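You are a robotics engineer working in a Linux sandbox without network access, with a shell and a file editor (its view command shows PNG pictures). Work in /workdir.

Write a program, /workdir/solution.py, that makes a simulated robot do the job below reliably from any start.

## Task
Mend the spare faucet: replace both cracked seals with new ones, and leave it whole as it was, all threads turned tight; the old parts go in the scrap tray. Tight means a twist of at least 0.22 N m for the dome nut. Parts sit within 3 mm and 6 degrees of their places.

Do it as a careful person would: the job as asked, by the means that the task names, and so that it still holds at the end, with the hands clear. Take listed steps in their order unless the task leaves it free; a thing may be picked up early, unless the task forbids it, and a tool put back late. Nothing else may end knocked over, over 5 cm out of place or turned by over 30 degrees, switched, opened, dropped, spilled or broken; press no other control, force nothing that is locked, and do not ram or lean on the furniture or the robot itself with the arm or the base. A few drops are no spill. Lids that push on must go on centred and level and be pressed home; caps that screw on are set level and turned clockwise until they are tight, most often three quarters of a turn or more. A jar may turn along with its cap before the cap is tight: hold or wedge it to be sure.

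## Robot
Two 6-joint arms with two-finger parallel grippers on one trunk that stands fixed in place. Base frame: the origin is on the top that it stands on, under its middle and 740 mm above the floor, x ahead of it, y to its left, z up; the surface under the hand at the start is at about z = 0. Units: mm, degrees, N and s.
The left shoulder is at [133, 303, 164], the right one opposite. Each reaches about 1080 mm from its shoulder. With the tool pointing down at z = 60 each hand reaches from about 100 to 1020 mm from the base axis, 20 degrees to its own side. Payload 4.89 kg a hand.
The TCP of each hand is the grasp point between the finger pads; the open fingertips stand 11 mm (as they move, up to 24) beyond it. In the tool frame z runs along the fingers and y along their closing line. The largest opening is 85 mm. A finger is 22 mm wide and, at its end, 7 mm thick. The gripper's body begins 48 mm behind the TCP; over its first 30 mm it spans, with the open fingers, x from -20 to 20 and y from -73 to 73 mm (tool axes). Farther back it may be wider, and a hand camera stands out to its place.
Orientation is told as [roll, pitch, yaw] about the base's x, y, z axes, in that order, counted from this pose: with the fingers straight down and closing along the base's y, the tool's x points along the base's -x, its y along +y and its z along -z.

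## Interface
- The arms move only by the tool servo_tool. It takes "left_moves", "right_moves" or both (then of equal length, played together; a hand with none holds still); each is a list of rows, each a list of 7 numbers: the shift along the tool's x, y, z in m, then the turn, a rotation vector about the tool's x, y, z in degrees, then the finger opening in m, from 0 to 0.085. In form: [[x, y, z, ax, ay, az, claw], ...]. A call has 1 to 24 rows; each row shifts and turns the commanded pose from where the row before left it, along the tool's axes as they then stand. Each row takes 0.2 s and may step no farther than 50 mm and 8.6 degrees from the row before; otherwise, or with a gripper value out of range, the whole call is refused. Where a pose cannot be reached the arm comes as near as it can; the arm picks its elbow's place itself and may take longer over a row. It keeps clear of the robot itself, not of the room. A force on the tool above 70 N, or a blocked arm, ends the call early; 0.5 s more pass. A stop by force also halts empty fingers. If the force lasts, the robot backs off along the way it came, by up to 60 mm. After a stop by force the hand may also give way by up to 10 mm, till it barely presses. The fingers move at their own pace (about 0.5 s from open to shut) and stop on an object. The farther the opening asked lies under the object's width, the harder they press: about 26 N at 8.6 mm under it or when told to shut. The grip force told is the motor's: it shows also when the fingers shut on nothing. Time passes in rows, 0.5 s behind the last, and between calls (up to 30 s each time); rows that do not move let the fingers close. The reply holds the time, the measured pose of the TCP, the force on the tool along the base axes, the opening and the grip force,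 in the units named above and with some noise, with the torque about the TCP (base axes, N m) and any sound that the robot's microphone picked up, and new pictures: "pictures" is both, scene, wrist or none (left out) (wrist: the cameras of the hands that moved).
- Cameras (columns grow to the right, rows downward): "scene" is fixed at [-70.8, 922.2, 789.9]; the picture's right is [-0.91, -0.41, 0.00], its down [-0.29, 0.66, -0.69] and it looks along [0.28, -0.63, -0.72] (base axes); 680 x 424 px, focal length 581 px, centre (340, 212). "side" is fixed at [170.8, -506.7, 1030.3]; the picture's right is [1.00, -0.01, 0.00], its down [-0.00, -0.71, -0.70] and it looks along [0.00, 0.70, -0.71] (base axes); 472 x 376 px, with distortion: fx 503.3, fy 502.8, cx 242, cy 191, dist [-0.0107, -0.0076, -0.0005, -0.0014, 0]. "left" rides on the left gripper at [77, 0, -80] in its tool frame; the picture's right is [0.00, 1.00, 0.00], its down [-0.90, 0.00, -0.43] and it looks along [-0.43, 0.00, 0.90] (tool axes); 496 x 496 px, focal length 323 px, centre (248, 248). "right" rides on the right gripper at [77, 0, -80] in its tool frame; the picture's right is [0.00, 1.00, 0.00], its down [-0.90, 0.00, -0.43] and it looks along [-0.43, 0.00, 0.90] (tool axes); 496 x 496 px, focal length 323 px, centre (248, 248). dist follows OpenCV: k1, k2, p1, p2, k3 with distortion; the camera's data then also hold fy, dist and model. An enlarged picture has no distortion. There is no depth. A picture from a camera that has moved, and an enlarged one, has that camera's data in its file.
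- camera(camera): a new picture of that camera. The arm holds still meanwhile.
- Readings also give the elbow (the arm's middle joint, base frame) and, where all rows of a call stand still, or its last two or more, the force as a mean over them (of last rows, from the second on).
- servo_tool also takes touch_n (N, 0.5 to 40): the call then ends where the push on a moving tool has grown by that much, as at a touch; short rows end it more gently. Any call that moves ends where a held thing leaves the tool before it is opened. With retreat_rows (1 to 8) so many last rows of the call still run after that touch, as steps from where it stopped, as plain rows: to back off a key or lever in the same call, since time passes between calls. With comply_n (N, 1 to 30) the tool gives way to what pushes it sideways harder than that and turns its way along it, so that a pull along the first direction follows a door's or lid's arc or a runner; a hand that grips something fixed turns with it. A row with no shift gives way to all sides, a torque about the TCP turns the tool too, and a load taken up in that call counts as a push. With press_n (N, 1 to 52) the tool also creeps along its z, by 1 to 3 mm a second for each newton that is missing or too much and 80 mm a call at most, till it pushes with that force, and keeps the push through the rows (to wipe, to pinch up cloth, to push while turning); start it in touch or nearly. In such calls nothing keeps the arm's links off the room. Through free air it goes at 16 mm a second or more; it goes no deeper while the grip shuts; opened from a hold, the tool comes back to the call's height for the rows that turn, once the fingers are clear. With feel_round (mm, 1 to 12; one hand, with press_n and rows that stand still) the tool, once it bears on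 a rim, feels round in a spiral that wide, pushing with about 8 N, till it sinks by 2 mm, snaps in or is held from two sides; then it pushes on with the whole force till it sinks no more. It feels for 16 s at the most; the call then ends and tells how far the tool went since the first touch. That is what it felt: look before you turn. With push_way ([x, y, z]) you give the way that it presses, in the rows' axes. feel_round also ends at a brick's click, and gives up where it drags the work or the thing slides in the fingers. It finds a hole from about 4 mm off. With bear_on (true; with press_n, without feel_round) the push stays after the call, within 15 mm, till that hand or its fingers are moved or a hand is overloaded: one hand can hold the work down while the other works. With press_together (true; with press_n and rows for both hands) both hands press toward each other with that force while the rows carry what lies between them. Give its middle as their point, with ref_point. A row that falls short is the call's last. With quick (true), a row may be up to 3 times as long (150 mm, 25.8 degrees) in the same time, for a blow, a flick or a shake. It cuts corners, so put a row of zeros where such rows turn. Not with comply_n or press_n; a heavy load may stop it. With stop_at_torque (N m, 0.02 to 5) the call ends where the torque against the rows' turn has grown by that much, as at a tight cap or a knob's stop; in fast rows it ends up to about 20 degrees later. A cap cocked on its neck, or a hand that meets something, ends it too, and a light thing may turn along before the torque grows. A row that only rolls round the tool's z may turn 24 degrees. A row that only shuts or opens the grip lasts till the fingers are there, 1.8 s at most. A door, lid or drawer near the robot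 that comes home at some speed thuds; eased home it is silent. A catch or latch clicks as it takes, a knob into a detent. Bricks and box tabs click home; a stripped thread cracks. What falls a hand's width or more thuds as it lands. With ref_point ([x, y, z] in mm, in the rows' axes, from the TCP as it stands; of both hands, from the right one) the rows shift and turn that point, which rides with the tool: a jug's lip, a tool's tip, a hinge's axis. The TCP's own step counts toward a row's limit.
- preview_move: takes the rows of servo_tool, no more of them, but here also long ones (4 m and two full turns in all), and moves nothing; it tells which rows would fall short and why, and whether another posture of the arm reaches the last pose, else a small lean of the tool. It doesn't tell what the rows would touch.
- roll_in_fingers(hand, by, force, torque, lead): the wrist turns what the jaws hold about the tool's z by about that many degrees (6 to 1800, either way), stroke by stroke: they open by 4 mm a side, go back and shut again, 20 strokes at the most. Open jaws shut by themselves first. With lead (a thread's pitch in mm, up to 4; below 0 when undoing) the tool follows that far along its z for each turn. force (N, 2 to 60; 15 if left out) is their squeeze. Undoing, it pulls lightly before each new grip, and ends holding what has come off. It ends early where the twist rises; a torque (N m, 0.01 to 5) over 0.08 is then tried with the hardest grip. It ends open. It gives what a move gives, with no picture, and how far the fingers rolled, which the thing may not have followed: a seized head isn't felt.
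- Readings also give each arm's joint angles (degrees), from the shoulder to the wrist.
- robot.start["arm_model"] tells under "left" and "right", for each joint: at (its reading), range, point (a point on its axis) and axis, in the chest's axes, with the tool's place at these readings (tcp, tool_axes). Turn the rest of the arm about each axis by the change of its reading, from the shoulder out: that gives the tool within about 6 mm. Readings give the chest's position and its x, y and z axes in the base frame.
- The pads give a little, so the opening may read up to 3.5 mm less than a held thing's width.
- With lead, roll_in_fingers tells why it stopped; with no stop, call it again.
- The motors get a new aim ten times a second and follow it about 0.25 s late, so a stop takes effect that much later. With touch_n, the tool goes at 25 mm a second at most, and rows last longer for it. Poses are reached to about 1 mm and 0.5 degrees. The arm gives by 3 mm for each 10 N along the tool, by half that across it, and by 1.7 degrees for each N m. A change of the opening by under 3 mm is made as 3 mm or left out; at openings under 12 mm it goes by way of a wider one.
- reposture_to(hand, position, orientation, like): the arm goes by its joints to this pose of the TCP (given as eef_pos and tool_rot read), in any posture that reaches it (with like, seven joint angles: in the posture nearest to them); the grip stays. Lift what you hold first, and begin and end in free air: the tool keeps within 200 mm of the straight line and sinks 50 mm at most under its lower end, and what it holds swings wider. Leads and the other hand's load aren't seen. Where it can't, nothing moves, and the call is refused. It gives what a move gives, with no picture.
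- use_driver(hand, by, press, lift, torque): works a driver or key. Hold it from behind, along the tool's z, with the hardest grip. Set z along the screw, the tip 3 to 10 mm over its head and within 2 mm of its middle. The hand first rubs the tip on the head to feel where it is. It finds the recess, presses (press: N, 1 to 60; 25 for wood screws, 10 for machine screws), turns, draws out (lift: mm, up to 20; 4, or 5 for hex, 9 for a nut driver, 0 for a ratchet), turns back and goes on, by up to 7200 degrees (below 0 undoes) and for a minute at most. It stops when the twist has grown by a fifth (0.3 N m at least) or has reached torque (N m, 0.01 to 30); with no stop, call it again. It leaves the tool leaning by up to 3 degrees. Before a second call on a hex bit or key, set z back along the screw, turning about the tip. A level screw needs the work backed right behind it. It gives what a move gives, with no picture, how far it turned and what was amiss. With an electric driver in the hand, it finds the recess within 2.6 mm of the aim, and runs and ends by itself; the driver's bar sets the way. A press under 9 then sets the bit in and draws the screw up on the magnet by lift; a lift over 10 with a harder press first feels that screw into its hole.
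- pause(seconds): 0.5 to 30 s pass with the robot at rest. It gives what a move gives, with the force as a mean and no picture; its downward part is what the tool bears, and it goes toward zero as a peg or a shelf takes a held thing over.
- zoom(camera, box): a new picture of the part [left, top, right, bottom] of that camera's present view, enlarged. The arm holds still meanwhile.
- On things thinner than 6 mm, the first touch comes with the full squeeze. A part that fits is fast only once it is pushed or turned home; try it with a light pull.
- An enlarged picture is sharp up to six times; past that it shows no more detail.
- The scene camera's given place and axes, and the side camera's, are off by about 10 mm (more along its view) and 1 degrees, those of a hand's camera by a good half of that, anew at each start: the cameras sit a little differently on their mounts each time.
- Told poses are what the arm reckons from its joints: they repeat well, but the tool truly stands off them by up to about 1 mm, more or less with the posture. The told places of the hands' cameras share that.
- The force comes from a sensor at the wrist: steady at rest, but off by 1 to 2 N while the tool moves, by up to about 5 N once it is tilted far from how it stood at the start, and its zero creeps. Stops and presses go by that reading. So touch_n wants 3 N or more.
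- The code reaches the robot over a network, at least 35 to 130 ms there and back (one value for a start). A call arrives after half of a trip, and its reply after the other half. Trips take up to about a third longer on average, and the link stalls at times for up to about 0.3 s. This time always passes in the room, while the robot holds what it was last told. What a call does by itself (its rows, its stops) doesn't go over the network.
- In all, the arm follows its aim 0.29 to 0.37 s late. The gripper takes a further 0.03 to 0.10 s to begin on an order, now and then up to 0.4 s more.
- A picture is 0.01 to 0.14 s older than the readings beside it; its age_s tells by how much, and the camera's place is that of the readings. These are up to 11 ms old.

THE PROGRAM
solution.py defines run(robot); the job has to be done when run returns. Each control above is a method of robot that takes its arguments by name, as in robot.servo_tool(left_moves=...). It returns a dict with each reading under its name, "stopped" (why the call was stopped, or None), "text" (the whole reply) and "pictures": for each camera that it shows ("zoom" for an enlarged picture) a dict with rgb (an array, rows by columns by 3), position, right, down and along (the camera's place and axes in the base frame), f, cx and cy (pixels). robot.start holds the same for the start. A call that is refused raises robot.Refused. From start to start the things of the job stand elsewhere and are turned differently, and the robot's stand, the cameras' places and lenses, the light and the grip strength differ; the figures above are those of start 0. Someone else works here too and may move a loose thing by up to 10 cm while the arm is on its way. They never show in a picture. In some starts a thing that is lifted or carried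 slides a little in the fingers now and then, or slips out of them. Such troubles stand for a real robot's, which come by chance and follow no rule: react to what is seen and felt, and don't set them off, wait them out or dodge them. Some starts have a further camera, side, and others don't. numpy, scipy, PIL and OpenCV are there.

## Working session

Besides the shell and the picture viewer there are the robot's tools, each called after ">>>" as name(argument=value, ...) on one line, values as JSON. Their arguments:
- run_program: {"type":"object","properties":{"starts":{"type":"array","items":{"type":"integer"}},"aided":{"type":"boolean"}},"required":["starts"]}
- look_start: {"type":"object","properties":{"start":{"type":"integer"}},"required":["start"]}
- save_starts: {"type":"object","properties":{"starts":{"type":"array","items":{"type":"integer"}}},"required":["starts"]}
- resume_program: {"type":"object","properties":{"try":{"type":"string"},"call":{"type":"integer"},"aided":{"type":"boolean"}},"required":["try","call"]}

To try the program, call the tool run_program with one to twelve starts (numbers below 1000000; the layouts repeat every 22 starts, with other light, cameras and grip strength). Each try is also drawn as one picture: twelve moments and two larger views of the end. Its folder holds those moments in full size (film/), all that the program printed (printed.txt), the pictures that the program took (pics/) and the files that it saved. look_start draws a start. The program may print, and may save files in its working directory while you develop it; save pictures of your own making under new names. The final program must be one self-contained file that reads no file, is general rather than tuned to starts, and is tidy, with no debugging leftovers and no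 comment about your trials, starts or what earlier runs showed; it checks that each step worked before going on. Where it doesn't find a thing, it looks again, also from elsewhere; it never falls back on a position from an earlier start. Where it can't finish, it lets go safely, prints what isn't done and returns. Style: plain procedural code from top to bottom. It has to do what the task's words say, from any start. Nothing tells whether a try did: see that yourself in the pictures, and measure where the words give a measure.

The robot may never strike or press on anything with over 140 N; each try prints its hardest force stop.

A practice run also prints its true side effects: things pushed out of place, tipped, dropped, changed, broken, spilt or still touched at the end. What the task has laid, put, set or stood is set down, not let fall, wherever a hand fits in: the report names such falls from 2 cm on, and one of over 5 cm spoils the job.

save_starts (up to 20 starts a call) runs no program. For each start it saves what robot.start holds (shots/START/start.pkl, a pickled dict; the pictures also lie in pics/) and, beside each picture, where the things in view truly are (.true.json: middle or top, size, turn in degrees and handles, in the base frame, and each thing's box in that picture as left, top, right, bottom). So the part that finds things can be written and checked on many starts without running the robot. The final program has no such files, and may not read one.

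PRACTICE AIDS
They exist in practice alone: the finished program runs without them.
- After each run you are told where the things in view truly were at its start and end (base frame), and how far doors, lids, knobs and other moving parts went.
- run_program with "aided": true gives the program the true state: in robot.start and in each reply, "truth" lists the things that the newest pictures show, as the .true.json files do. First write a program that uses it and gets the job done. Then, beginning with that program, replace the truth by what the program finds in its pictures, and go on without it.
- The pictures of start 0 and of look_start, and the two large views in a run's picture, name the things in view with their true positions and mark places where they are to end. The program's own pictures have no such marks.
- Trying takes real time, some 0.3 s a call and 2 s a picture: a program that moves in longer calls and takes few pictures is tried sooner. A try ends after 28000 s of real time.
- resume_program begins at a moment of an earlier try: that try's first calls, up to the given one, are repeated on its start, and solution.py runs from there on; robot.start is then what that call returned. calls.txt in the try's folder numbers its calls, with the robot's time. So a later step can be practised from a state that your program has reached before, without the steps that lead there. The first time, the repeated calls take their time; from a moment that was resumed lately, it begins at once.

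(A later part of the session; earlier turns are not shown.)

```bash
cd /workdir && cat src/motion.py src/dev.py src/exp2.py
```

```text
# ---------------------------------------------------------------- moving

def act(name, **arguments):
    S.now = getattr(S.robot, name)(**arguments)


def tool_pose(hand='left'):
    spin = Rotation.from_euler('xyz', S.now[hand + '_tool_rot'], degrees=True).as_matrix()
    return np.array(S.now[hand + '_eef_pos']), spin @ downward(0)


def tool_yaw():
    return bearing(tool_pose()[1][:, 1]) - 90


def force():
    return np.array(S.now['left_ft_force'])


def steps(start, poses):
    """Shift and turn from each pose to the next, in the tool's axes."""
    return [[*(a[1].T @ (b[0] - a[0]) / 1000), *Rotation.from_matrix(a[1].T @ b[1]).as_rotvec(degrees=True)]
            for a, b in zip([start] + poses, poses)]


def play(moves, **options):
    """Play the rows at the present opening. True if a touch or a twist ended them early."""
    for first in range(0, len(moves), 24):
        rows = np.array(moves[first:first + 24], float)
        act('servo_tool', left_moves=[[*row, S.opening / 1000] for row in rows.tolist()], **options)
        for row in rows:
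            S.aim = S.aim[0] + S.aim[1] @ row[:3] * 1000, S.aim[1] @ turn(row[3:], 1)
        trace(options)  # DEV
        point, axes = tool_pose()
        if 'press_n' in options:
            S.aim = shifted(S.aim, (point - S.aim[0]) @ axes[:, 2] * axes[:, 2])
        astray = np.linalg.norm(point - S.aim[0]) > 1.2 or np.abs(axes - S.aim[1]).max() > 0.01
        if S.now['stopped'] or astray and rows[:, :6].any() and np.linalg.norm(force()) < 5:
            S.aim = point, axes
        if 'out of reach' in S.now['text'] or 'blocked' in (S.now['stopped'] or ''):
            S.aim = point, axes
            raise Trouble('the arm could not get there')
        if S.now['stopped']:
            return True
    return False


def fingers(opening):
    S.opening = opening
    play([[0] * 6])


def rest():
    """Stand still for a moment and give the mean force."""
    play([[0] * 6] * 2)
    return force()


def follow(poses, **options):
    """Go through the poses. True if the tool touched something on the way."""
    if min(arm_room(pose) for pose in poses) < min(0, arm_room(S.aim)) - 2:
        raise Trouble('the arm would touch something')
    while play(steps(S.aim, poses), **options):
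        if 'left the tool' not in S.now['stopped']:
            return True
        check_load()
        nearest = int(np.argmin([np.linalg.norm(pose[0] - tool_pose()[0]) for pose in poses]))
        poses = line(S.aim, poses[nearest]) + poses[nearest + 1:]
    return False


def move(pose, step=35.0):
    if follow(line(S.aim, pose, step)):
        raise Trouble('the hand met something')


def feel(pose, push=4.0, step=4.0):
    """Go slowly toward the pose. True if the tool touched something first."""
    return follow(line(S.aim, pose, step), touch_n=push)


def rise(height, step=35.0):
    move(shifted(S.aim, height * Z), step)


def back_off(distance):
    move(drawn_back(S.aim, distance))


def roll_tool(angle, pitch=0.0, step=18.0, **options):
    """Turn about the tool's own axis, clockwise from above, and follow a thread of that pitch."""
    count = int(abs(angle) / (step + 0.01)) + 1
    return play([[0, 0, pitch * angle / 360 / count / 1000, 0, 0, angle / count]] * count, **options)


def check_load():
    """Make sure that what was picked up is still between the fingers."""
    if S.load is not None and not holds(*KINDS[S.load.name].widths):
        name, S.load = S.load.name, None
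        S.places[name].append(at_height(tool_pose()[0], 0))
        raise Trouble(f'the {name} is not in the fingers')


def holds(least, most):
    return least < S.now['left_gripper_width'] < most and S.now['left_gripper_force'] > 1.5


def joint_way(start, end):
    """Poses from start to end with all joints turning evenly, close enough together for one row each."""
    first, last = joints_for(start), joints_for(end)
    if first is None or last is None:
        return None
    count = int(np.abs(last - first).max() / 8) + 1
    while True:
        way = [arm_points(first + (last - first) * k / count)[-1] for k in range(1, count)] + [end]
        sizes = np.array(steps(start, way))
        if np.linalg.norm(sizes[:, :3], axis=1).max() < 0.04 and np.linalg.norm(sizes[:, 3:], axis=1).max() < 8.2:
            return way
        count += 1 + count // 6


def travel(goal):
    """Take the lowest way to the goal that keeps clear of the room and of the arm itself."""
    def room(pose):
        return min(clearance(pose, S.opening, (), load, JOINT_SLACK), lowest(placed(ends, *pose)) - 15)
    start, load = S.aim, S.load and S.load.shape
    ends = hand_shape(S.opening)[0] if load is None else load
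    needed = min(2 * MARGIN, room(start), room(goal)) - 2
    best, widest = None, min(needed, 0) - 0.1
    for height, slant in product((0, 120, 170, 220, 280, 340, 420), (False, True)):
        tops = [shifted(pose, (-pose[1][:, 2] if slant else Z) * max(0, height - pose[0][2])) for pose in (start, goal)]
        way = joint_way(*tops)
        if way is None:
            continue
        way = line(start, tops[0]) + way + line(tops[1], goal)
        free = min(map(room, way))
        if free > widest:
            best, widest = way, free
        if widest >= needed:
            break
    if best is None:
        raise Trouble('there is no clear way for the arm')
    if follow(best):
        raise Trouble('the hand met something on its way')
    check_load()


def roomiest(options, room, enough=3 * MARGIN):
    """The first of the options that has enough room, else the one with most. Each failure uses up some margin."""
    best, widest = None, MARGIN / 2 - 1.5 * S.failures
    for option in options:
        free = room(option)
        if free >= enough:
            return option
        if free > widest:
            best, widest = option, free
    if best is None:
        raise Trouble('there is no room for the hand')
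    return best


def yaws_from_here(spacing=15):
    """All yaws of the tool: first the nearest to its present one, and after a failure others."""
    now = tool_yaw() + 50 * S.failures
    return sorted(range(-180, 180, spacing), key=lambda yaw: abs(wrap(yaw - now)))


def clear_sweep(room):
    """Least and greatest yaw of the longest sweep of the tool that has room all along."""
    yaws = np.arange(-180, 180, 5)
    free = np.tile([room(yaw) > MARGIN for yaw in yaws], 2)
    best, length = (0, 0), 0
    for index, clear in enumerate(free):
        length = length + 1 if clear else 0
        if length - 1 > (best[1] - best[0]) / 5:
            best = (5 * (index - length + 1) - 180, 5 * index - 180)
    return best


def park_right_arm():
    start = tool_pose('right')
    base = np.array(S.now['chest position']) + S.robot.start['arm_model']['right']['point'][0]
    high = at_height(start[0], max(start[0][2], 430)), start[1]
    way = line(start, high, 45) + line(high, (at_height(base + [330, 60, 0], high[0][2]), start[1]), 45)
    act('servo_tool', right_moves=[[*map(float, step), 0.085] for step in steps(start, way)][:24])


def unfold_left_arm():
    """Where the arm stands bent over backward, fold it up above its base and swing it round behind."""
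    joints, usual = np.delete(S.now['left_joint angles'], 2), joints_for(tool_pose())
    if usual is not None and abs(usual[0] - joints[0]) < 10:
        return
    folded, front = np.array([joints[0], -40, 80, 40, 90, joints[5]]), np.array([0, -40, 80, 40, 90, 0])
    stations = [*np.linspace(joints, folded, 3)[1:], *np.linspace(folded, front, 5)[1:], [0, -25, 85, 60, 90, 0]]
    for station in stations:
        point, axes = arm_points(station)[-1]
        angles = Rotation.from_matrix(axes @ downward(0)).as_euler('xyz', degrees=True)
        act('reposture_to', hand='left', position=point.tolist(), orientation=angles.tolist(),
            like=np.insert(np.array(station, float), 2, 0).tolist())
        S.aim = tool_pose()
        log('reposture', S.now['left_joint angles'], S.now['stopped'])  # DEV


# ---- DEV
import pickle
np.set_printoptions(precision=1, suppress=True, linewidth=200)
TRACE = open('trace.txt', 'w')
def plain(v):
    if isinstance(v, (float, np.floating)): return '%.2f' % v
    if isinstance(v, np.ndarray): return str(np.round(v, 1).tolist())
    if isinstance(v, (list, tuple)): return '[' + ', '.join(map(plain, v)) + ']'
    if isinstance(v, dict): return '{' + ', '.join(f'{k}: {plain(x)}' for k, x in v.items()) + '}'
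    return str(v)
def log(*a):
    TRACE.write('# ' + ' '.join(map(plain, a)) + '\n'); TRACE.flush()
def trace(options):
    n = S.now
    TRACE.write(f"{n['time_s']} p{n['left_eef_pos']} r{n['left_tool_rot']} F{n['left_ft_force']} T{n['left_torque']} w{n['left_gripper_width']}/{n['left_gripper_force']} q{n['left_joint angles'][0]} e{np.round(tool_pose()[0] - S.aim[0], 1).tolist()} {options or ''} {(n['stopped'] or '')[:70]}"
                + ''.join(' | ' + l[:150] for l in n['text'].split('\n') if not l.startswith(('time_s', 'left_', 'right_', 'chest', 'left joints', 'stopped', 'right joints'))) + '\n'); TRACE.flush()
def named(T, name):
    return [t for t in T if t['name'] == name]
KEPT = []
def keep(reply):
    picture = {k: v for k, v in reply['pictures']['left'].items() if k != 'rgb'}
    KEPT.append(dict(picture=picture, pose=tool_pose(), opening=S.now['left_gripper_width'], truth=reply.get('truth', []),
                     mount=S.mount_error.copy(), room=dict(S.room), time=S.now['time_s']))
    pickle.dump(KEPT, open('views.pkl', 'wb'))
    log('view', len(KEPT) - 1, tool_pose()[0])
TRUE_NAMES = {'new seal': 'seal', 'old seal': 'cracked seal', 'nut': 'dome nut', 'spout': 'swivel spout', 'tray': 'fix scrap'}
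def true_place(name, near):
    T = [t for k in KEPT[-2:] for t in named(k['truth'], TRUE_NAMES[name])]
    if not T: return ''
    t = min(T, key=lambda t: flat_distance(t.get('centre', t.get('top')), near))
    return 'TRUE', t.get('centre', t.get('top')), t['yaw'], t.get('tilt')


# ---- gremlin
import inspect
G = SimpleNamespace(count=0, picks=None)
plain_follow, plain_keep, plain_run = follow, keep, run
class TooLong(Exception): pass
def follow(poses, **options):
    if S.load is not None and inspect.stack()[1].function == 'travel' and S.load.name != 'spout':
        if G.picks is None:
            G.rng = np.random.default_rng(int(S.robot.start['pictures']['left']['rgb'].sum()))
            G.picks = set(G.rng.choice(6, 3, replace=False).tolist()); G.seen = set()
        stack = [f.function for f in inspect.stack()]
        key = (S.load.name, S.step)
        if key not in G.seen:
            G.seen.add(key); G.count += 1
            if G.count - 1 in G.picks:
                near = [k for k, p in enumerate(poses) if flat_distance(p[0], S.post) < 90]
                k = int(G.rng.choice(near)) + 1 if near and G.rng.random() < 0.75 else int(G.rng.integers(1, len(poses)))
                if plain_follow(poses[:k]): return True
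                if flat_distance(S.aim[0], S.post) < 15:
                    plain_follow([shifted(S.aim, at_height(G.rng.uniform(-1, 1, 2) * [12, 30], 0))])
                was = S.opening
                log('GREMLIN', S.load.name, tool_pose()[0] - S.post)
                fingers(S.now['left_gripper_width'] + (26 if 'seal' in S.load.name else 10)); rest(); fingers(was)
                check_load()
                poses = poses[k:]
    return plain_follow(poses, **options) if poses else False
plain_attempt = attempt
def attempt(name, step):
    S.step = name
    return plain_attempt(name, step)
def keep(reply):
    plain_keep(reply)
    if len(KEPT) > 115: raise TooLong()
def run(robot):
    try: plain_run(robot)
    except TooLong: print('TOO LONG')
```

```bash
cd /workdir && cat src/sight.py
```

```text
# ---------------------------------------------------------------- the hand camera

def camera_frame(view, error=None):
    """Place and axes of the hand camera at a view, set right by the error of its mount."""
    error = S.mount_error if error is None else error
    return view.place + view.axes @ error[:3], view.axes @ turn(error[3:], 1)


def project(view, points, error=None):
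    """Pixels (column + i row) at which a view shows points, and pixels to the mm there."""
    place, axes = camera_frame(view, error)
    local = (points - place) @ axes
    scale = view.focal / np.maximum(local[..., 2], 1.0)
    return (local[..., 0] + 1j * local[..., 1]) * scale + view.centre, scale


def unproject(view, pixel, height):
    place, axes = camera_frame(view)
    ray = axes @ [(pixel - view.centre).real, (pixel - view.centre).imag, view.focal]
    return place + ray * (height - place[2]) / ray[2]


def sample(image, pixels, order=1):
    return map_coordinates(image, [pixels.imag, pixels.real], order=order)


def blurred(image, width):
    return gaussian_filter(image, (width, width, 0)[:image.ndim])


def tints(views, points):
    """The log colours at these points in each of the views, counted from the grey of the table."""
    return np.vstack([np.column_stack([sample(view.light[..., channel], project(view, points)[0])
                                       for channel in range(3)]) - view.grey for view in views])


def view_of(picture, pose, opening):
    """A picture with its log colours, the part that arm and leaflet leave free, and its edges (angles doubled)."""
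    view = SimpleNamespace(place=np.array(picture['position']), focal=picture['f'],
                           axes=np.column_stack([picture['right'], picture['down'], picture['along']]),
                           centre=picture['cx'] + 1j * picture['cy'] - (0.5 + 0.5j),
                           light=blurred(np.log(picture['rgb'].astype(np.float32) + 20), 0.8))
    joints, (tips, body) = joints_for(pose), hand_shape(opening)
    cover = np.vstack([placed(tips + [0, 0, 0, 4], *pose), placed(body[:4], *pose)]
                      + ([] if joints is None else [arm_shape(joints)[0]])
                      + [ball for ball in S.room.get('leaflet', ()) if ball[2] > 30])
    view.free = np.ones(view.light.shape[:2], np.float32)
    for pixel, scale, radius in zip(*project(view, cover[:, :3]), cover[:, 3]):
        if scale < 10:
            cv2.circle(view.free, (int(pixel.real), int(pixel.imag)), int(radius * scale), 0, -1)
    light = view.light[view.free > 0]
    view.grey = np.median(light - light[:, 1:2], axis=0) + np.median(light[:, 1])
    slope = np.gradient(view.light, axis=1) + 1j * np.gradient(view.light, axis=0)
    view.contrast = (np.abs(slope) ** 2).sum(axis=2)
    view.edges = view.free * (slope ** 2).sum(axis=2) / (view.contrast + 20 * np.quantile(view.contrast, 0.3) + 1e-6)
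    return view


def note_bare_table(view):
    """Mark the cells of the table that a view sees steeply from above as bare or not."""
    pixels = project(view, TABLE_CELLS)[0]
    rays = TABLE_CELLS - view.place
    seen = (sample(view.free, pixels, 0) > 0) & (np.hypot(rays[:, 0], rays[:, 1]) < 0.75 * view.place[2])
    S.bare[seen] = sample(maximum_filter(view.contrast, 3), pixels[seen], 0) < 0.008


def on_table(places):
    return (places[:, 0] > NEAR_EDGE) & (places[:, 0] < FAR_WALL) & (places[:, 1] < S.post[1] + LEFT_OF_FAUCET)


def bare_table(body):
    under = (cdist(TABLE_CELLS[:, :2], body[:, :2]) < body[:, 3]).any(axis=1)
    return under.any() and on_table(TABLE_CELLS[under]).all() and S.bare[under].mean() > 0.97


def take_view():
    reply = S.robot.camera(camera='left')
    keep(reply)  # DEV
    view = view_of(reply['pictures']['left'], tool_pose(), S.now['left_gripper_width'])
    note_bare_table(view)
    return view


def look_at(target, distance, yaw=None, tilt=0, apart=(), swing=180):
    """Take a view of the target, about at this yaw and tilt, away from some other views and within a swing."""
    def room(option):
        axes = downward(option[0], CAMERA_LEAN + option[1])
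        camera = target - distance * axes @ turn(Y, -CAMERA_LEAN)[:, 2]
        pose = camera - axes @ CAMERA_PLACE, axes
        joints = joints_for(pose, 0)
        if joints is None or -joints[0] > swing or any(
                np.linalg.norm(camera - view.place) < 0.3 * distance for view in apart):
            return -np.inf
        poses[option] = pose
        hidden = gap(balls(target + 10 * Z, camera, 15), np.vstack([arm_shape(joints)[0], S.room['mast']])) < 0
        return -np.inf if hidden else clearance(pose, S.opening, load=S.load and S.load.shape)
    poses, yaw = {}, tool_yaw() if yaw is None else yaw
    options = sorted(product(range(-180, 180, 15), range(-45, 46, 15)),
                     key=lambda option: abs(wrap(option[0] - yaw)) / 8 + abs(option[1] - tilt))
    travel(poses[roomiest(options, room)])
    return take_view()


# ---------------------------------------------------------------- fitting outlines to edges

def match(view, edges, outline, origins, order=1):
    """How well the edges of a view follow the outline at each of the origins, from 0 to 1."""
    points = origins[..., None, :] + outline[:, :3]
    pixels, scale = project(view, points)
    way = project(view, points + outline[:, 3:6])[0] - pixels
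    way /= np.abs(way) + 1e-9
    return -(sample(edges, pixels + 1j * way * scale * outline[:, 6], order) * way.conj() ** 2).real.mean(axis=-1)


def softened(view, near, step):
    """The edges of a view, spread so that a search in these steps near a point does not miss them."""
    return blurred(view.edges, max(0.8, 0.45 * step * view.focal / np.linalg.norm(view.place - near)))


def minimum(cost, start, step):
    simplex = start + step * (np.eye(len(start) + 1, len(start)) - 0.25)
    options = dict(initial_simplex=simplex, xatol=step / 15, fatol=1)
    return minimize(cost, start, method='Nelder-Mead', options=options).x


def refine(views, outline, origin, yaw, step=4.0, turning=True):
    """Shift and turn an outline, in ever finer steps, to where it fits best."""
    def score(x):
        shape = turned(outline, turn(Z, yaw + lever * x[2]))
        return np.mean([match(view, edges, shape, origin + x * [1, 1, 0]) for view, edges in zip(views, fields)])
    lever, best = np.degrees(turning / np.linalg.norm(outline[:, :2], axis=1).mean()), np.zeros(3)
    for size in np.geomspace(step, 1.5, 2 + int(step / 8)):
        fields = [softened(view, origin, size) for view in views]
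        best = minimum(lambda x: -score(x), best, size)
    return SimpleNamespace(origin=origin + best * [1, 1, 0], yaw=yaw + lever * best[2], score=score(best))


def refine_freely(views, outline, frame):
    """Shift and turn an outline in all directions, from a frame to the one where it fits best."""
    def moved(x):
        axes = frame[1] @ turn(x[3:] * [3, 1, 1], 1)
        return frame[0] + x[:3] + (frame[1] - axes) @ outline[:, :3].mean(axis=0), axes

    def score(x):
        origin, axes = moved(x)
        return np.mean([match(view, edges, turned(outline, axes), origin) for view, edges in zip(views, fields)])
    best = np.zeros(6)
    for size in (7, 4, 2):
        fields = [softened(view, frame[0], size) for view in views]
        best = minimum(lambda x: -score(x), best, size)
    return SimpleNamespace(frame=moved(best), outline=outline, score=score(best))


def places_round(centre, reach, step):
    span = np.arange(-reach, reach + 1, step)
    return np.array([[centre[0] + x, centre[1] + y, 0.0] for x, y in product(span, span)])


def search(views, outline, origins, step, yaws, count):
    """The best few fits of an outline that begin at any of these origins and yaws, the best first."""
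    scores = np.zeros((len(yaws), len(origins)))
    for view in views:
        edges = softened(view, origins.mean(axis=0), step)
        seen = sample(view.free, project(view, origins + outline[:, 2].mean() * Z)[0], 0) > 0
        for row, yaw in zip(scores, yaws):
            row[seen] += match(view, edges, turned(outline, turn(Z, yaw)), origins[seen], 0)
    fits = []
    while len(fits) < count and scores.max() > 0:
        row, column = np.unravel_index(scores.argmax(), scores.shape)
        fits.append(refine(views, outline, origins[column], yaws[row], step, turning=len(yaws) > 1))
        scores[:, np.linalg.norm(origins - origins[column], axis=1) < max(20, 2.5 * step)] = 0
    return sorted(fits, key=lambda fit: -fit.score)


# ---------------------------------------------------------------- finding the loose things

def has_colour_of(name, views, fit):
    """The tray is red, the new seals are black and the old ones browner than all round them; the nut is neither."""
    if name == 'tray':
        return np.quantile(tints(views, fit.origin + circle(40, TRAY_FLOOR)[:, :3]) @ RED, 0.7) > 0.3
    foot, axes = lying(name, fit.origin, fit.yaw, fit.roll)
    wall = np.vstack([circle((RING_RADIUS + RING_BORE) / 2, height, 24)[:, :3] for height in (5, RING_HEIGHT)])
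    wall = tints(views, foot + wall @ axes.T)
    table = tints(views, fit.origin + circle(RING_RADIUS + 12, 0, 24)[:, :3])
    brown = np.median(wall @ YELLOW) - np.quantile(table @ YELLOW, 0.85) > 0.07
    may_be_shadow = name == 'new seal' and fit.roll and fit.worth < 1.25
    dark = np.median(wall) - np.quantile(table, 0.06 if may_be_shadow else 0.5) < -0.45
    grey = np.quantile(wall @ YELLOW, 0.75) < 0.11 and np.median(wall @ RED) < 0.3
    return {'new seal': grey and dark, 'old seal': brown, 'nut': grey and not dark, 'spout': True}[name]


def darkest(views, origin):
    """Where a black seal covers the darkest pixels. Shadows mislead this less than they do its edges."""
    def brightness(shift):
        return sum(sample(view.light[..., 1], project(view, origin + [*shift, 0] + body)[0]).mean() for view in views)
    body = np.vstack([circle(radius, height, 24)[:, :3] for radius in (14.5, 17) for height in (2, 5, 8)])
    return origin + [*minimum(brightness, np.zeros(2), 3), 0]


def is_open(name, places):
    """Whether these places lie on this job's part of the table, with nothing known there that could be mistaken."""
    harmless = (name, 'tray', 'nut') if name == 'spout' else (name, 'tray')
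    others = np.vstack([shape for other, shape in S.room.items() if other not in harmless] + [[*S.shoulder, 66]])
    others = others[others[:, 2] - others[:, 3] < 60]
    free = (cdist(places[:, :2], others[:, :2]) - others[:, 3]).min(axis=1) > 2
    return free & on_table(places) & (flat_distance(places.T, S.post) < 680)


def on_deck(name, places):
    """Whether a seal or the nut has room at these places on the faucet's deck, between the post and a handle."""
    along, across, _ = np.abs((places - S.post) @ turn(Z, bearing(S.along))).T
    apart = np.minimum(np.hypot(along, across), np.hypot(CAP_REACH - along, across) - 6)
    return (along < CAP_REACH) & (across < 30) & (apart > (35 if name == 'nut' else 22))


def fits_at(name, views, origins, rolls, count):
    """The best fits of a thing that lies at one of these rolls near one of the origins, the likeliest first."""
    kind, fits = KINDS[name], []
    for roll in rolls if len(origins) else ():
        foot, axes = lying(name, roll=roll)
        outline = turned(kind.lies[roll].outline, axes, foot)
        size = np.linalg.norm(outline[:, :2], axis=1).mean()
        yaws = (0,) if size < 30 and roll != 90 else np.arange(0, 360, np.degrees(1.3 * kind.step / size))
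        for fit in search(views, outline, origins, kind.step, yaws, count):
            fit.outline, fit.roll, fit.worth = outline, roll, fit.score / kind.lies[roll].score
            fit.middle = fit.origin + turn(Z, fit.yaw) @ outline[:, :3].mean(axis=0)
            fits.append(fit)
    return sorted(fits, key=lambda fit: -fit.worth - (fit.roll != 0 and name == 'nut'))


def sightings(name, views, centre, reach, rolls=(0,)):
    """The places on the table, within reach of the centre, at which the views show such a thing."""
    origins = places_round(centre, reach, KINDS[name].step)
    fits = fits_at(name, views, origins[is_open(name, origins)], rolls, 3 + int(reach / 30))
    log('  sight', name, [(f.origin[:2].round().tolist(), round(float(f.yaw)), f.roll, round(float(f.score), 2), int(has_colour_of(name, views, f)), int(is_open(name, f.middle[None])[0])) for f in fits[:3]])  # DEV
    return [fit for fit in fits
            if fit.worth > 1 and has_colour_of(name, views, fit) and is_open(name, fit.middle[None])[0]]


def look_round(guess):
    """Views of the table from ever new sides: first at the guess, then round it, then all over."""
    views = []
    around = [guess + 200 * heading(way) for way in range(0, 360, 60)]
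    for index, target in enumerate([guess] * 3 + around + 2 * [at_height(place, 0) for place in SWEEP]):
        try:
            views = views[-6:] + [look_at(target, 430 if index else 340, apart=views)]
        except Trouble:
            get_clear()
            continue
        yield views[-1]


def locate(name, guess, wanted):
    """Find a loose thing, and measure its place and the way it lies in two close views."""
    tried, rolls = [], list(KINDS[name].lies)
    for view in look_round(at_height(guess, 0)):
        found = sightings(name, [view], unproject(view, view.centre, 0), int(0.6 * view.place[2]), rolls)
        for rough in sorted(found, key=lambda fit: flat_distance(fit.origin, guess) > 25)[:3]:
            if not wanted(rough) or sum(flat_distance(rough.middle, place) < 15 for place in tried) > 1:
                continue
            tried.append(rough.middle)
            try:
                close = [look_at(rough.middle, 250)]
                close.append(look_at(rough.middle, 250, rough.yaw + 90 if name == 'spout' else None, -15, close))
            except Trouble:
                get_clear()
                close = [view]
            for fit in sightings(name, close, rough.origin, 6 * KINDS[name].step, rolls)[:1]:
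                fit.views = close
                if name == 'new seal' and fit.roll == 0:
                    fit.origin = darkest(close, fit.origin)
                log('located', name, fit.origin, fit.yaw, fit.roll, fit.score, true_place(name, fit.origin))  # DEV
                return fit
    raise Trouble(f'the {name} is nowhere to be seen')


def find(name, wanted=lambda fit: True):
    """Look for a loose thing, beginning where it was last known to be."""
    fit = locate(name, S.places[name].pop() if S.places[name] else S.post, wanted)
    note_loose(name, fit.origin, fit.yaw, fit.roll)
    return fit


def views_of_post():
    return [look_at(S.post + 70 * Z, 300, yaw + 20 * S.failures, tilt)
            for yaw, tilt in ((0, 15), (-90, 15), (180, -15))]


def spot_on_deck(name):
    """The fit of a seal or the nut that lies on the faucet's deck, or None."""
    def best(views, centre, reach):
        origins = places_round(centre, reach, 3) + DECK * Z
        fits = fits_at(name, views, origins[on_deck(name, origins)], KINDS[name].lies, 3)
        log('  deck', name, [(f.origin[:2].round().tolist(), round(float(f.yaw)), f.roll, round(float(f.worth), 2)) for f in fits[:3]], true_place(name, S.post))  # DEV
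        return next((fit for fit in fits if fit.worth > 0.9 and on_deck(name, fit.middle[None])[0]), None)
    views = views_of_post()
    rough = best(views, S.post, CAP_REACH)
    return rough and best(views + [look_at(rough.middle, 250, apart=views)], rough.middle, 12)


def may_be_fallen_spout(frame):
    """Whether the spout can lie so. One along the faucet is not believed: the faucet's own edges look like that."""
    body = placed(KINDS['spout'].shape, *frame)
    tube = heading(bearing(frame[1] @ (TUBE[3] - TUBE[1])))
    return -8 < lowest(body) < 45 and gap(body * [1, 1, 1, 0], S.room['faucet']) > 0 and abs(tube @ S.along) < 0.98


def fit_fallen_spout(views):
    """The best fit of a spout that lies anyhow on or against the faucet, or None."""
    kind, origins, fits = KINDS['spout'], places_round(S.post, 180, 9), []
    for (roll, lie), dip in product(kind.lies.items(), (-12, 6, 24)):
        axes = turn(Y, dip) @ turn(X, roll)
        body = placed(kind.shape, 0 * Z, axes)
        foot = -at_height(body.mean(axis=0), lowest(body))
        yaws = [yaw for yaw in range(0, 360, 10) if may_be_fallen_spout(within((0 * Z, turn(Z, yaw)), (foot, axes)))]
        for rough in search(views, turned(lie.outline, axes, foot), origins, 9, yaws, 4):
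            fits.append(refine_freely(views, lie.outline, within((rough.origin, turn(Z, rough.yaw)), (foot, axes))))
    return max((fit for fit in fits if may_be_fallen_spout(fit.frame)), key=lambda fit: fit.score, default=None)


def check_still_there(name, fit):
    """Look again from where the hand is, to make sure that a thing has not been moved."""
    view = take_view()
    again = refine([view], fit.outline, fit.origin, fit.yaw, turning=False)
    share = sample(view.free, project(view, fit.origin + fit.outline[:, :3] @ turn(Z, fit.yaw).T)[0]).mean()
    log('again', name, again.origin - fit.origin, again.score, share)  # DEV
    if again.score < 0.6 * KINDS[name].lies[fit.roll].score * share:
        raise Trouble(f'the {name} is no longer where it was')


# ---------------------------------------------------------------- the first look round

def cap_spots(view, colour):
    """Pixels of the spots of a cap's size that have more of a colour than all round them."""
    size = CAP_RADIUS * view.focal / np.linalg.norm(view.place - unproject(view, view.centre, CAP_HEIGHT))
    tint = (view.light @ colour).astype(np.float32)
    span = np.arange(-int(1.8 * size), int(1.8 * size) + 1)
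    offsets = span + 1j * span[:, None]
    smooth = blurred(tint, 0.4 * size)
    excess = (smooth - cv2.dilate(smooth, (abs(abs(offsets) - 1.7 * size) < 0.7).astype(np.uint8))) * view.free
    spots = []
    for row, column in np.argwhere((excess == maximum_filter(excess, len(span))) & (excess > 0.16)):
        pixels = column + 1j * row + offsets[abs(offsets) < 1.5 * size]
        inside = sample(tint, pixels) > smooth[row, column] - 0.6 * excess[row, column]
        if inside.any():
            spots.append(pixels[inside].mean())
    return spots


def spot_caps(views):
    """The blue and the red cap of the faucet's handles: the pair that most views show at the right distance."""
    pairs = np.array([[unproject(view, blue, CAP_HEIGHT), unproject(view, red, CAP_HEIGHT)] for view in views
                      for blue, red in product(cap_spots(view, BLUE), cap_spots(view, RED))]).reshape(-1, 2, 3)
    pairs = pairs[np.abs(np.linalg.norm(pairs[:, 1] - pairs[:, 0], axis=1) - 2 * CAP_REACH) < 12]
    alike = cdist(pairs.reshape(-1, 6), pairs.reshape(-1, 6)) < 45
    if len(pairs) == 0 or alike.sum(axis=1).max() < 2:
        raise Trouble('the faucet is nowhere to be seen')
    return pairs[alike[alike.sum(axis=1).argmax()]].mean(axis=0)


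def measure_faucet(views):
    """Fit the places of the caps and the error of the camera's mount to all views."""
    def misfit(x):
        caps = x[6:].reshape(2, 3)
        misses = np.array([project(view, caps[cap], x[:6])[0] - spot for view, cap, spot in sights])
        return np.concatenate([misses.real, misses.imag, x[:3] / 15, x[3:6] / 1.5, caps[:, 2] - CAP_HEIGHT,
                               [np.linalg.norm(caps[1] - caps[0]) - 2 * CAP_REACH]])
    spots = [(view, cap, spot) for view in views for cap in (0, 1) for spot in cap_spots(view, (BLUE, RED)[cap])]
    guess = np.append(S.mount_error, spot_caps(views))
    for gate in (22, 8, 3):
        expected = [project(view, guess[6:].reshape(2, 3)[cap], guess[:6]) for view, cap, _ in spots]
        sights = [spot for spot, (pixel, scale) in zip(spots, expected) if abs(spot[2] - pixel) < gate * scale]
        if len(sights) < 4:
            raise Trouble('the faucet is not seen well enough')
        guess = least_squares(misfit, guess, loss='soft_l1', f_scale=0.5).x
    S.mount_error, (blue, red) = guess[:6], guess[6:].reshape(2, 3)
    note_faucet(at_height((blue + red) / 2, 0), heading(bearing(red - blue)))
    log('faucet', len(sights), guess)  # DEV
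    measure_spout(views)


def fit_on_post(views, outline, heights, dips):
    """The yaw, height and dip at which an outline of the spout fits best on the post, and the score of that fit."""
    middles = S.post + np.outer(np.add(heights, HUB_HEIGHT / 2), Z)
    outline, options = turned(outline, np.eye(3), -HUB_HEIGHT / 2 * Z), list(product(range(-180, 180), dips))
    fields = [softened(view, middles[0], 2) for view in views]
    scores = np.array([np.mean([match(view, edges, turned(outline, turn(Z, yaw) @ turn(Y, dip)), middles)
                                for view, edges in zip(views, fields)], axis=0) for yaw, dip in options])
    best, level = np.unravel_index(scores.argmax(), scores.shape)
    log('spout', options[best], heights[level], scores.max())  # DEV
    return SimpleNamespace(yaw=options[best][0], dip=options[best][1], height=heights[level], score=scores.max())


def measure_spout(views):
    """Find the yaw of the spout that is at home on its post."""
    fit = fit_on_post(views, wire(TUBE[1:6], 8, TUBE_RADIUS), [HUB_FOOT], [0])
    if fit.score < 0.1:
        raise Trouble('the spout is not to be seen')
    note_spout(fit.yaw)


def measure_leaflet(views):
    """Find the leaflet that leans behind the work, to keep the arm off it."""
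    outline, extra = wire(LEAFLET[[0, 1, 2, 3, 0]], 30), []
    for _ in range(3):
        fit = search(views + extra, outline, places_round([450, 380], 300, 12), 12, range(-135, -44, 3), 12)[0]
        extra.append(look_at(fit.origin + 110 * Z, 480, 0, -15, extra, SAFE_SWING))
        again = refine(extra[-1:], outline, fit.origin, fit.yaw)
        log('leaflet', fit.origin, fit.yaw, fit.score, again.score)  # DEV
        if again.score > 0.38:
            break
    corners = fit.origin + LEAFLET @ turn(Z, fit.yaw).T
    S.room['leaflet'] = np.vstack([balls(*ends, 14, 20) for ends in np.linspace(corners[[0, 3]], corners[[1, 2]], 22)])
    del S.room['unseen']


def survey():
    """Look over the table from high up, with the shoulder kept off the work, and then closely at the faucet."""
    S.room.pop('leaflet', None)
    S.room['unseen'] = balls([540, -600, 110], [540, 900, 110], 180)
    rise(max(0, 380 - S.aim[0][2]))
    for place in SWEEP:
        S.views.append(look_at(at_height(place, 50), 470, apart=S.views, swing=SAFE_SWING))
    measure_faucet(S.views)
    measure_leaflet(S.views)
    close = []
    for yaw, tilt, distance in ((0, 15, 300), (-90, 15, 240), (180, -15, 250), (120, -15, 300), (60, 0, 240)):
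        close.append(look_at(S.post + 70 * Z, distance, yaw, tilt))
    measure_faucet(S.views + close)
    for name, count in (('tray', 1), ('new seal', 2)):
        fits = [fit for view in S.views for fit in sightings(name, [view], unproject(view, view.centre, 0), 300)]
        places = []
        for fit in sorted(fits, key=lambda fit: -fit.score):
            if all(flat_distance(fit.origin, place) > 30 for place in places):
                places.append(fit.origin)
        S.places[name] = places[:count][::-1]
    log('places', S.places)  # DEV
```

```bash
cd /workdir && cat tl.sh lg2.sh; ls runs | tail -14; d=$(ls -d runs/089_start198*); grep -n "TROUBLE\|GREMLIN\|==" $d/trace.txt | head -60
```

```text
# usage: tl.sh run pattern before after [nth]: raw trace round a pattern
f=$(ls runs/$1/trace.txt); n=$(grep -n -- "$2" $f | sed -n ${5:-1}p | cut -d: -f1); sed -n "$((n-$3)),$((n+$4))p" $f | sed 's/, /,/g; s/ T\[[^]]*\]//; s/ q[-0-9.]*//' | cut -c1-${W:-175}
grep "^# " runs/$1*/trace.txt | grep -v "# view\|sight\|# again\|# park" | sed -n "/$2/,\$p" | sed 's/\.00//g; s/, /,/g; s/^# //; s/\.[0-9],/,/g; s/\.[0-9]\]/]/g' | cut -c1-120
088_start196
088_start197
089_start175
089_start180
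089_start182
089_start198
089_start199
089_start200
089_start201
089_start202
089_start203
089_start204
089_start205
089_start206
1:# == take the right arm aside 0 0.00
2:# == get the left arm ready 0 3.20
3:# == look over the table 0 3.20
52:# == find the scrap tray 0 53.20
64:# == note where the spout points 0 71.00
81:# == ease the dome nut 0 93.80
109:# == swivel the spout aside 0 131.30
127:# == take the dome nut off 0 159.40
225:# == scrap the upper cracked seal 0 295.80
249:# GREMLIN old seal [19.2, -52.3, 154.6]
253:# TROUBLE the old seal is not in the fingers [274.5, 467.8, 154.6]
258:# == scrap the upper cracked seal 1 338.60
301:# TROUBLE there is no room for the hand [291.4, 400.0, 131.6]
304:# == scrap the upper cracked seal 2 408.00
395:# TROUBLE the old seal is not in the fingers [222.4, 235.6, 97.0]
398:# == scrap the upper cracked seal 3 547.60
509:# == take the spout off 0 704.80
527:# == scrap the lower cracked seal 0 733.80
559:# == fit the lower new seal 0 784.80
582:# GREMLIN new seal [-0.5, -9.8, 178.2]
586:# TROUBLE the new seal is not in the fingers [254.9, 510.1, 178.2]
589:# == fit the lower new seal 1 814.20
709:# == put the spout on 0 959.10
805:# == fit the upper new seal 0 1080.60
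832:# TROUBLE the new seal is nowhere to be seen [-154.1, 111.0, 324.2]
833:# == fit the upper new seal 1 1133.80
834:# TROUBLE there is no clear way for the arm [-154.1, 111.0, 324.2]
835:# == fit the upper new seal 2 1133.80
836:# TROUBLE there is no clear way for the arm [-154.1, 111.0, 324.2]
837:# == fit the upper new seal 3 1133.80
838:# TROUBLE there is no clear way for the arm [-154.1, 111.0, 324.2]
839:# == fit the upper new seal 4 1133.80
840:# TROUBLE there is no clear way for the arm [-154.1, 111.0, 324.2]
841:# == fit the upper new seal 5 1133.80
842:# TROUBLE there is no clear way for the arm [-154.1, 111.0, 324.2]
```

```bash
cd /workdir && for s in 199 202 203 206; do d=$(ls -d runs/089_start$s*); echo "--- $s"; grep -n -B7 "deck trouble" $d/trace.txt | cut -c1-260 | head -24; done
```

```text
--- 199
700-#   deck nut [[[247.00, 674.00], 0, 180, 1.29], [[242.00, 678.00], 38, 90, 0.64], [[252.00, 664.00], 213, 90, 0.61]] [TRUE, [247.00, 674.00, 54.00], 103.00, 180]
701-1052.3 p[247.2, 638.8, 211.1] r[0.2, 25.5, -89.9] F[-0.5, -0.3, 0.7] T[0.0, -0.12, -0.03] w56.0/0.1 q-69.4 e[0.2, -0.2, -0.5]   | head pan, tilt: [31.2, 60.5]
702-1054.3 p[246.9, 673.2, 132.5] r[0.2, 0.0, -80.0] F[0.1, -0.2, 0.0] T[0.0, -0.03, 0.04] w56.0/0.0 q-78.9 e[-0.1, -0.9, 0.2]   | head pan, tilt: [31.2, 60.5]
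703-1055.2 p[247.2, 673.5, 104.6] r[0.1, -0.2, -80.0] F[0.4, -0.2, 0.0] T[-0.01, 0.01, 0.05] w56.0/0.1 q-78.9 e[0.2, -0.6, 0.3]   | head pan, tilt: [31.2, 60.5]
704-1057.4 p[247.0, 673.6, 71.7] r[0.1, -0.3, -80.0] F[0.2, -0.2, 0.4] T[0.0, -0.03, 0.04] w56.0/0.1 q-78.9 e[-0.0, -0.5, -0.6] {'touch_n': 5}  | head pan, tilt: [31.2, 60.5]
705-1058.6 p[247.1, 673.7, 71.8] r[0.1, -0.2, -80.0] F[0.5, 0.2, 1.1] T[-0.02, -0.02, 0.05] w40.1/44.7 q-78.9 e[0.1, -0.4, -0.5]   | head pan, tilt: [31.2, 60.5]
706-1060.3 p[247.0, 673.3, 122.0] r[0.1, -0.3, -80.0] F[-0.1, -0.1, -1.0] T[-0.02, -0.04, 0.03] w40.1/44.8 q-78.9 e[-0.0, -0.8, -0.3]   | head pan, tilt: [31.2, 60.5]
707:# deck trouble
--- 202
283-# view 23 [314.4, 460.3, 248.3]
284-369.8 p[262.6, 506.5, 266.9] r[-0.1, 10.5, 120.0] F[-0.1, -0.6, 0.3] T[0.07, 0.0, -0.01] w28.7/0.1 q-72.3 e[-0.8, 1.1, -0.2]  
285-# view 24 [262.6, 506.5, 266.9]
286-#   deck nut [[[282.00, 487.00], 201, 90, 0.55], [[238.00, 474.00], 89, 90, 0.45], [[246.00, 476.00], 0, 180, 0.40]] [TRUE, [334.00, 577.00, 14.00], -146.00, 180]
287-373.0 p[270.4, 538.2, 186.8] r[0.3, 40.6, 75.1] F[0.5, -1.6, -0.5] T[0.14, 0.09, -0.05] w28.7/0.1 q-68.2 e[0.4, -0.1, 0.2]  
288-# view 25 [270.4, 538.2, 186.8]
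289-#   deck nut [[[253.00, 472.00], 0, 180, 0.40], [[245.00, 469.00], 188, 90, 0.35], [[263.00, 468.00], 55, 90, 0.33]] [TRUE, [334.00, 577.00, 14.00], -146.00, 180]
290:# deck trouble
--- 203
614-814.9 p[257.1, 493.1, 257.6] r[2.7, 7.8, 97.9] F[-0.7, -0.3, -0.2] T[0.01, -0.07, -0.04] w28.9/0.1 q-63.4 e[0.3, 0.8, -0.7]  
615-816.5 p[263.6, 505.3, 266.7] r[0.2, 10.4, 120.1] F[-0.6, -0.1, -0.3] T[-0.02, -0.05, -0.04] w28.9/0.0 q-71.5 e[0.4, 0.2, -0.4]  
616-# view 64 [263.6, 505.3, 266.7]
617-#   deck nut [[[284.00, 497.00], 208, 90, 0.53], [[283.00, 538.00], 4, 90, 0.52], [[265.00, 472.00], 0, 180, 0.46]] [TRUE, [649.00, 494.00, 14.00], 90.00, 0]
618-820.0 p[281.6, 536.2, 186.1] r[0.0, 40.5, 75.1] F[-0.6, 0.1, 0.8] T[0.07, -0.06, 0.01] w28.9/0.0 q-66.5 e[-0.3, 0.3, -0.5]  
619-# view 65 [281.6, 536.2, 186.1]
620-#   deck nut [[[264.00, 472.00], 0, 180, 0.44], [[264.00, 472.00], 0, 180, 0.44], [[260.00, 471.00], 67, 90, 0.44]] [TRUE, [649.00, 494.00, 14.00], 90.00, 0]
621:# deck trouble
--
689-927.2 p[256.9, 492.2, 258.5] r[2.4, 7.8, 98.2] F[-1.0, 0.1, -0.3] T[-0.05, -0.12, -0.02] w53.0/0.0 q-63.7 e[0.1, -0.1, 0.2]  
690-928.8 p[263.3, 505.0, 267.5] r[-0.3, 10.6, 120.3] F[-0.8, 0.0, -0.2] T[-0.03, -0.09, -0.03] w53.0/0.0 q-72.4 e[0.1, -0.1, 0.4]  
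691-# view 84 [263.3, 505.0, 267.5]
692-#   deck nut [[[282.00, 538.00], 5, 90, 0.56], [[285.00, 497.00], 211, 90, 0.46], [[261.00, 471.00], 0, 180, 0.44]] [TRUE, [428.00, 621.00, 14.00], -90.00, 0]
693-932.4 p[280.8, 537.4, 186.7] r[-0.4, 40.7, 75.2] F[-0.5, -0.1, 0.7] T[0.07, -0.03, 0.0] w53.0/0.0 q-67.1 e[0.1, -0.2, 0.1]  
694-# view 85 [280.8, 537.4, 186.7]
695-#   deck nut [[[263.00, 469.00], 74, 90, 0.48], [[260.00, 472.00], 0, 180, 0.45], [[260.00, 472.00], 0, 180, 0.45]] [TRUE, [428.00, 621.00, 14.00], -90.00, 0]
696:# deck trouble
--- 206
823-1097.1 p[256.9, 491.6, 257.9] r[2.3, 7.5, 98.0] F[0.2, -0.2, -0.8] T[0.02, 0.0, -0.02] w28.8/0.1 q-63.4 e[0.1, -1.1, -0.4]  
824-1098.6 p[263.2, 505.1, 266.7] r[0.0, 10.5, 120.1] F[-0.1, -0.7, -0.3] T[0.1, -0.05, -0.03] w28.8/0.0 q-72.0 e[-0.1, -0.3, -0.4]  
825-# view 101 [263.2, 505.1, 266.7]
826-#   deck nut [[[284.00, 498.00], 40, 90, 0.44], [[261.00, 467.00], 68, 90, 0.40], [[266.00, 472.00], 0, 180, 0.39]] [TRUE, [-5.00, 755.00, 20.00], 87.00, 107]
827-1102.0 p[281.7, 535.2, 186.3] r[0.0, 40.4, 75.0] F[1.4, -1.1, -1.1] T[0.04, 0.16, -0.19] w28.8/0.0 q-66.5 e[0.0, -0.9, -0.3]  
828-# view 102 [281.7, 535.2, 186.3]
829-#   deck nut [[[263.00, 469.00], 77, 90, 0.38], [[260.00, 472.00], 0, 180, 0.38], [[262.00, 467.00], 0, 0, 0.98]] [TRUE, [-5.00, 755.00, 20.00], 87.00, 107]
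830:# deck trouble
```

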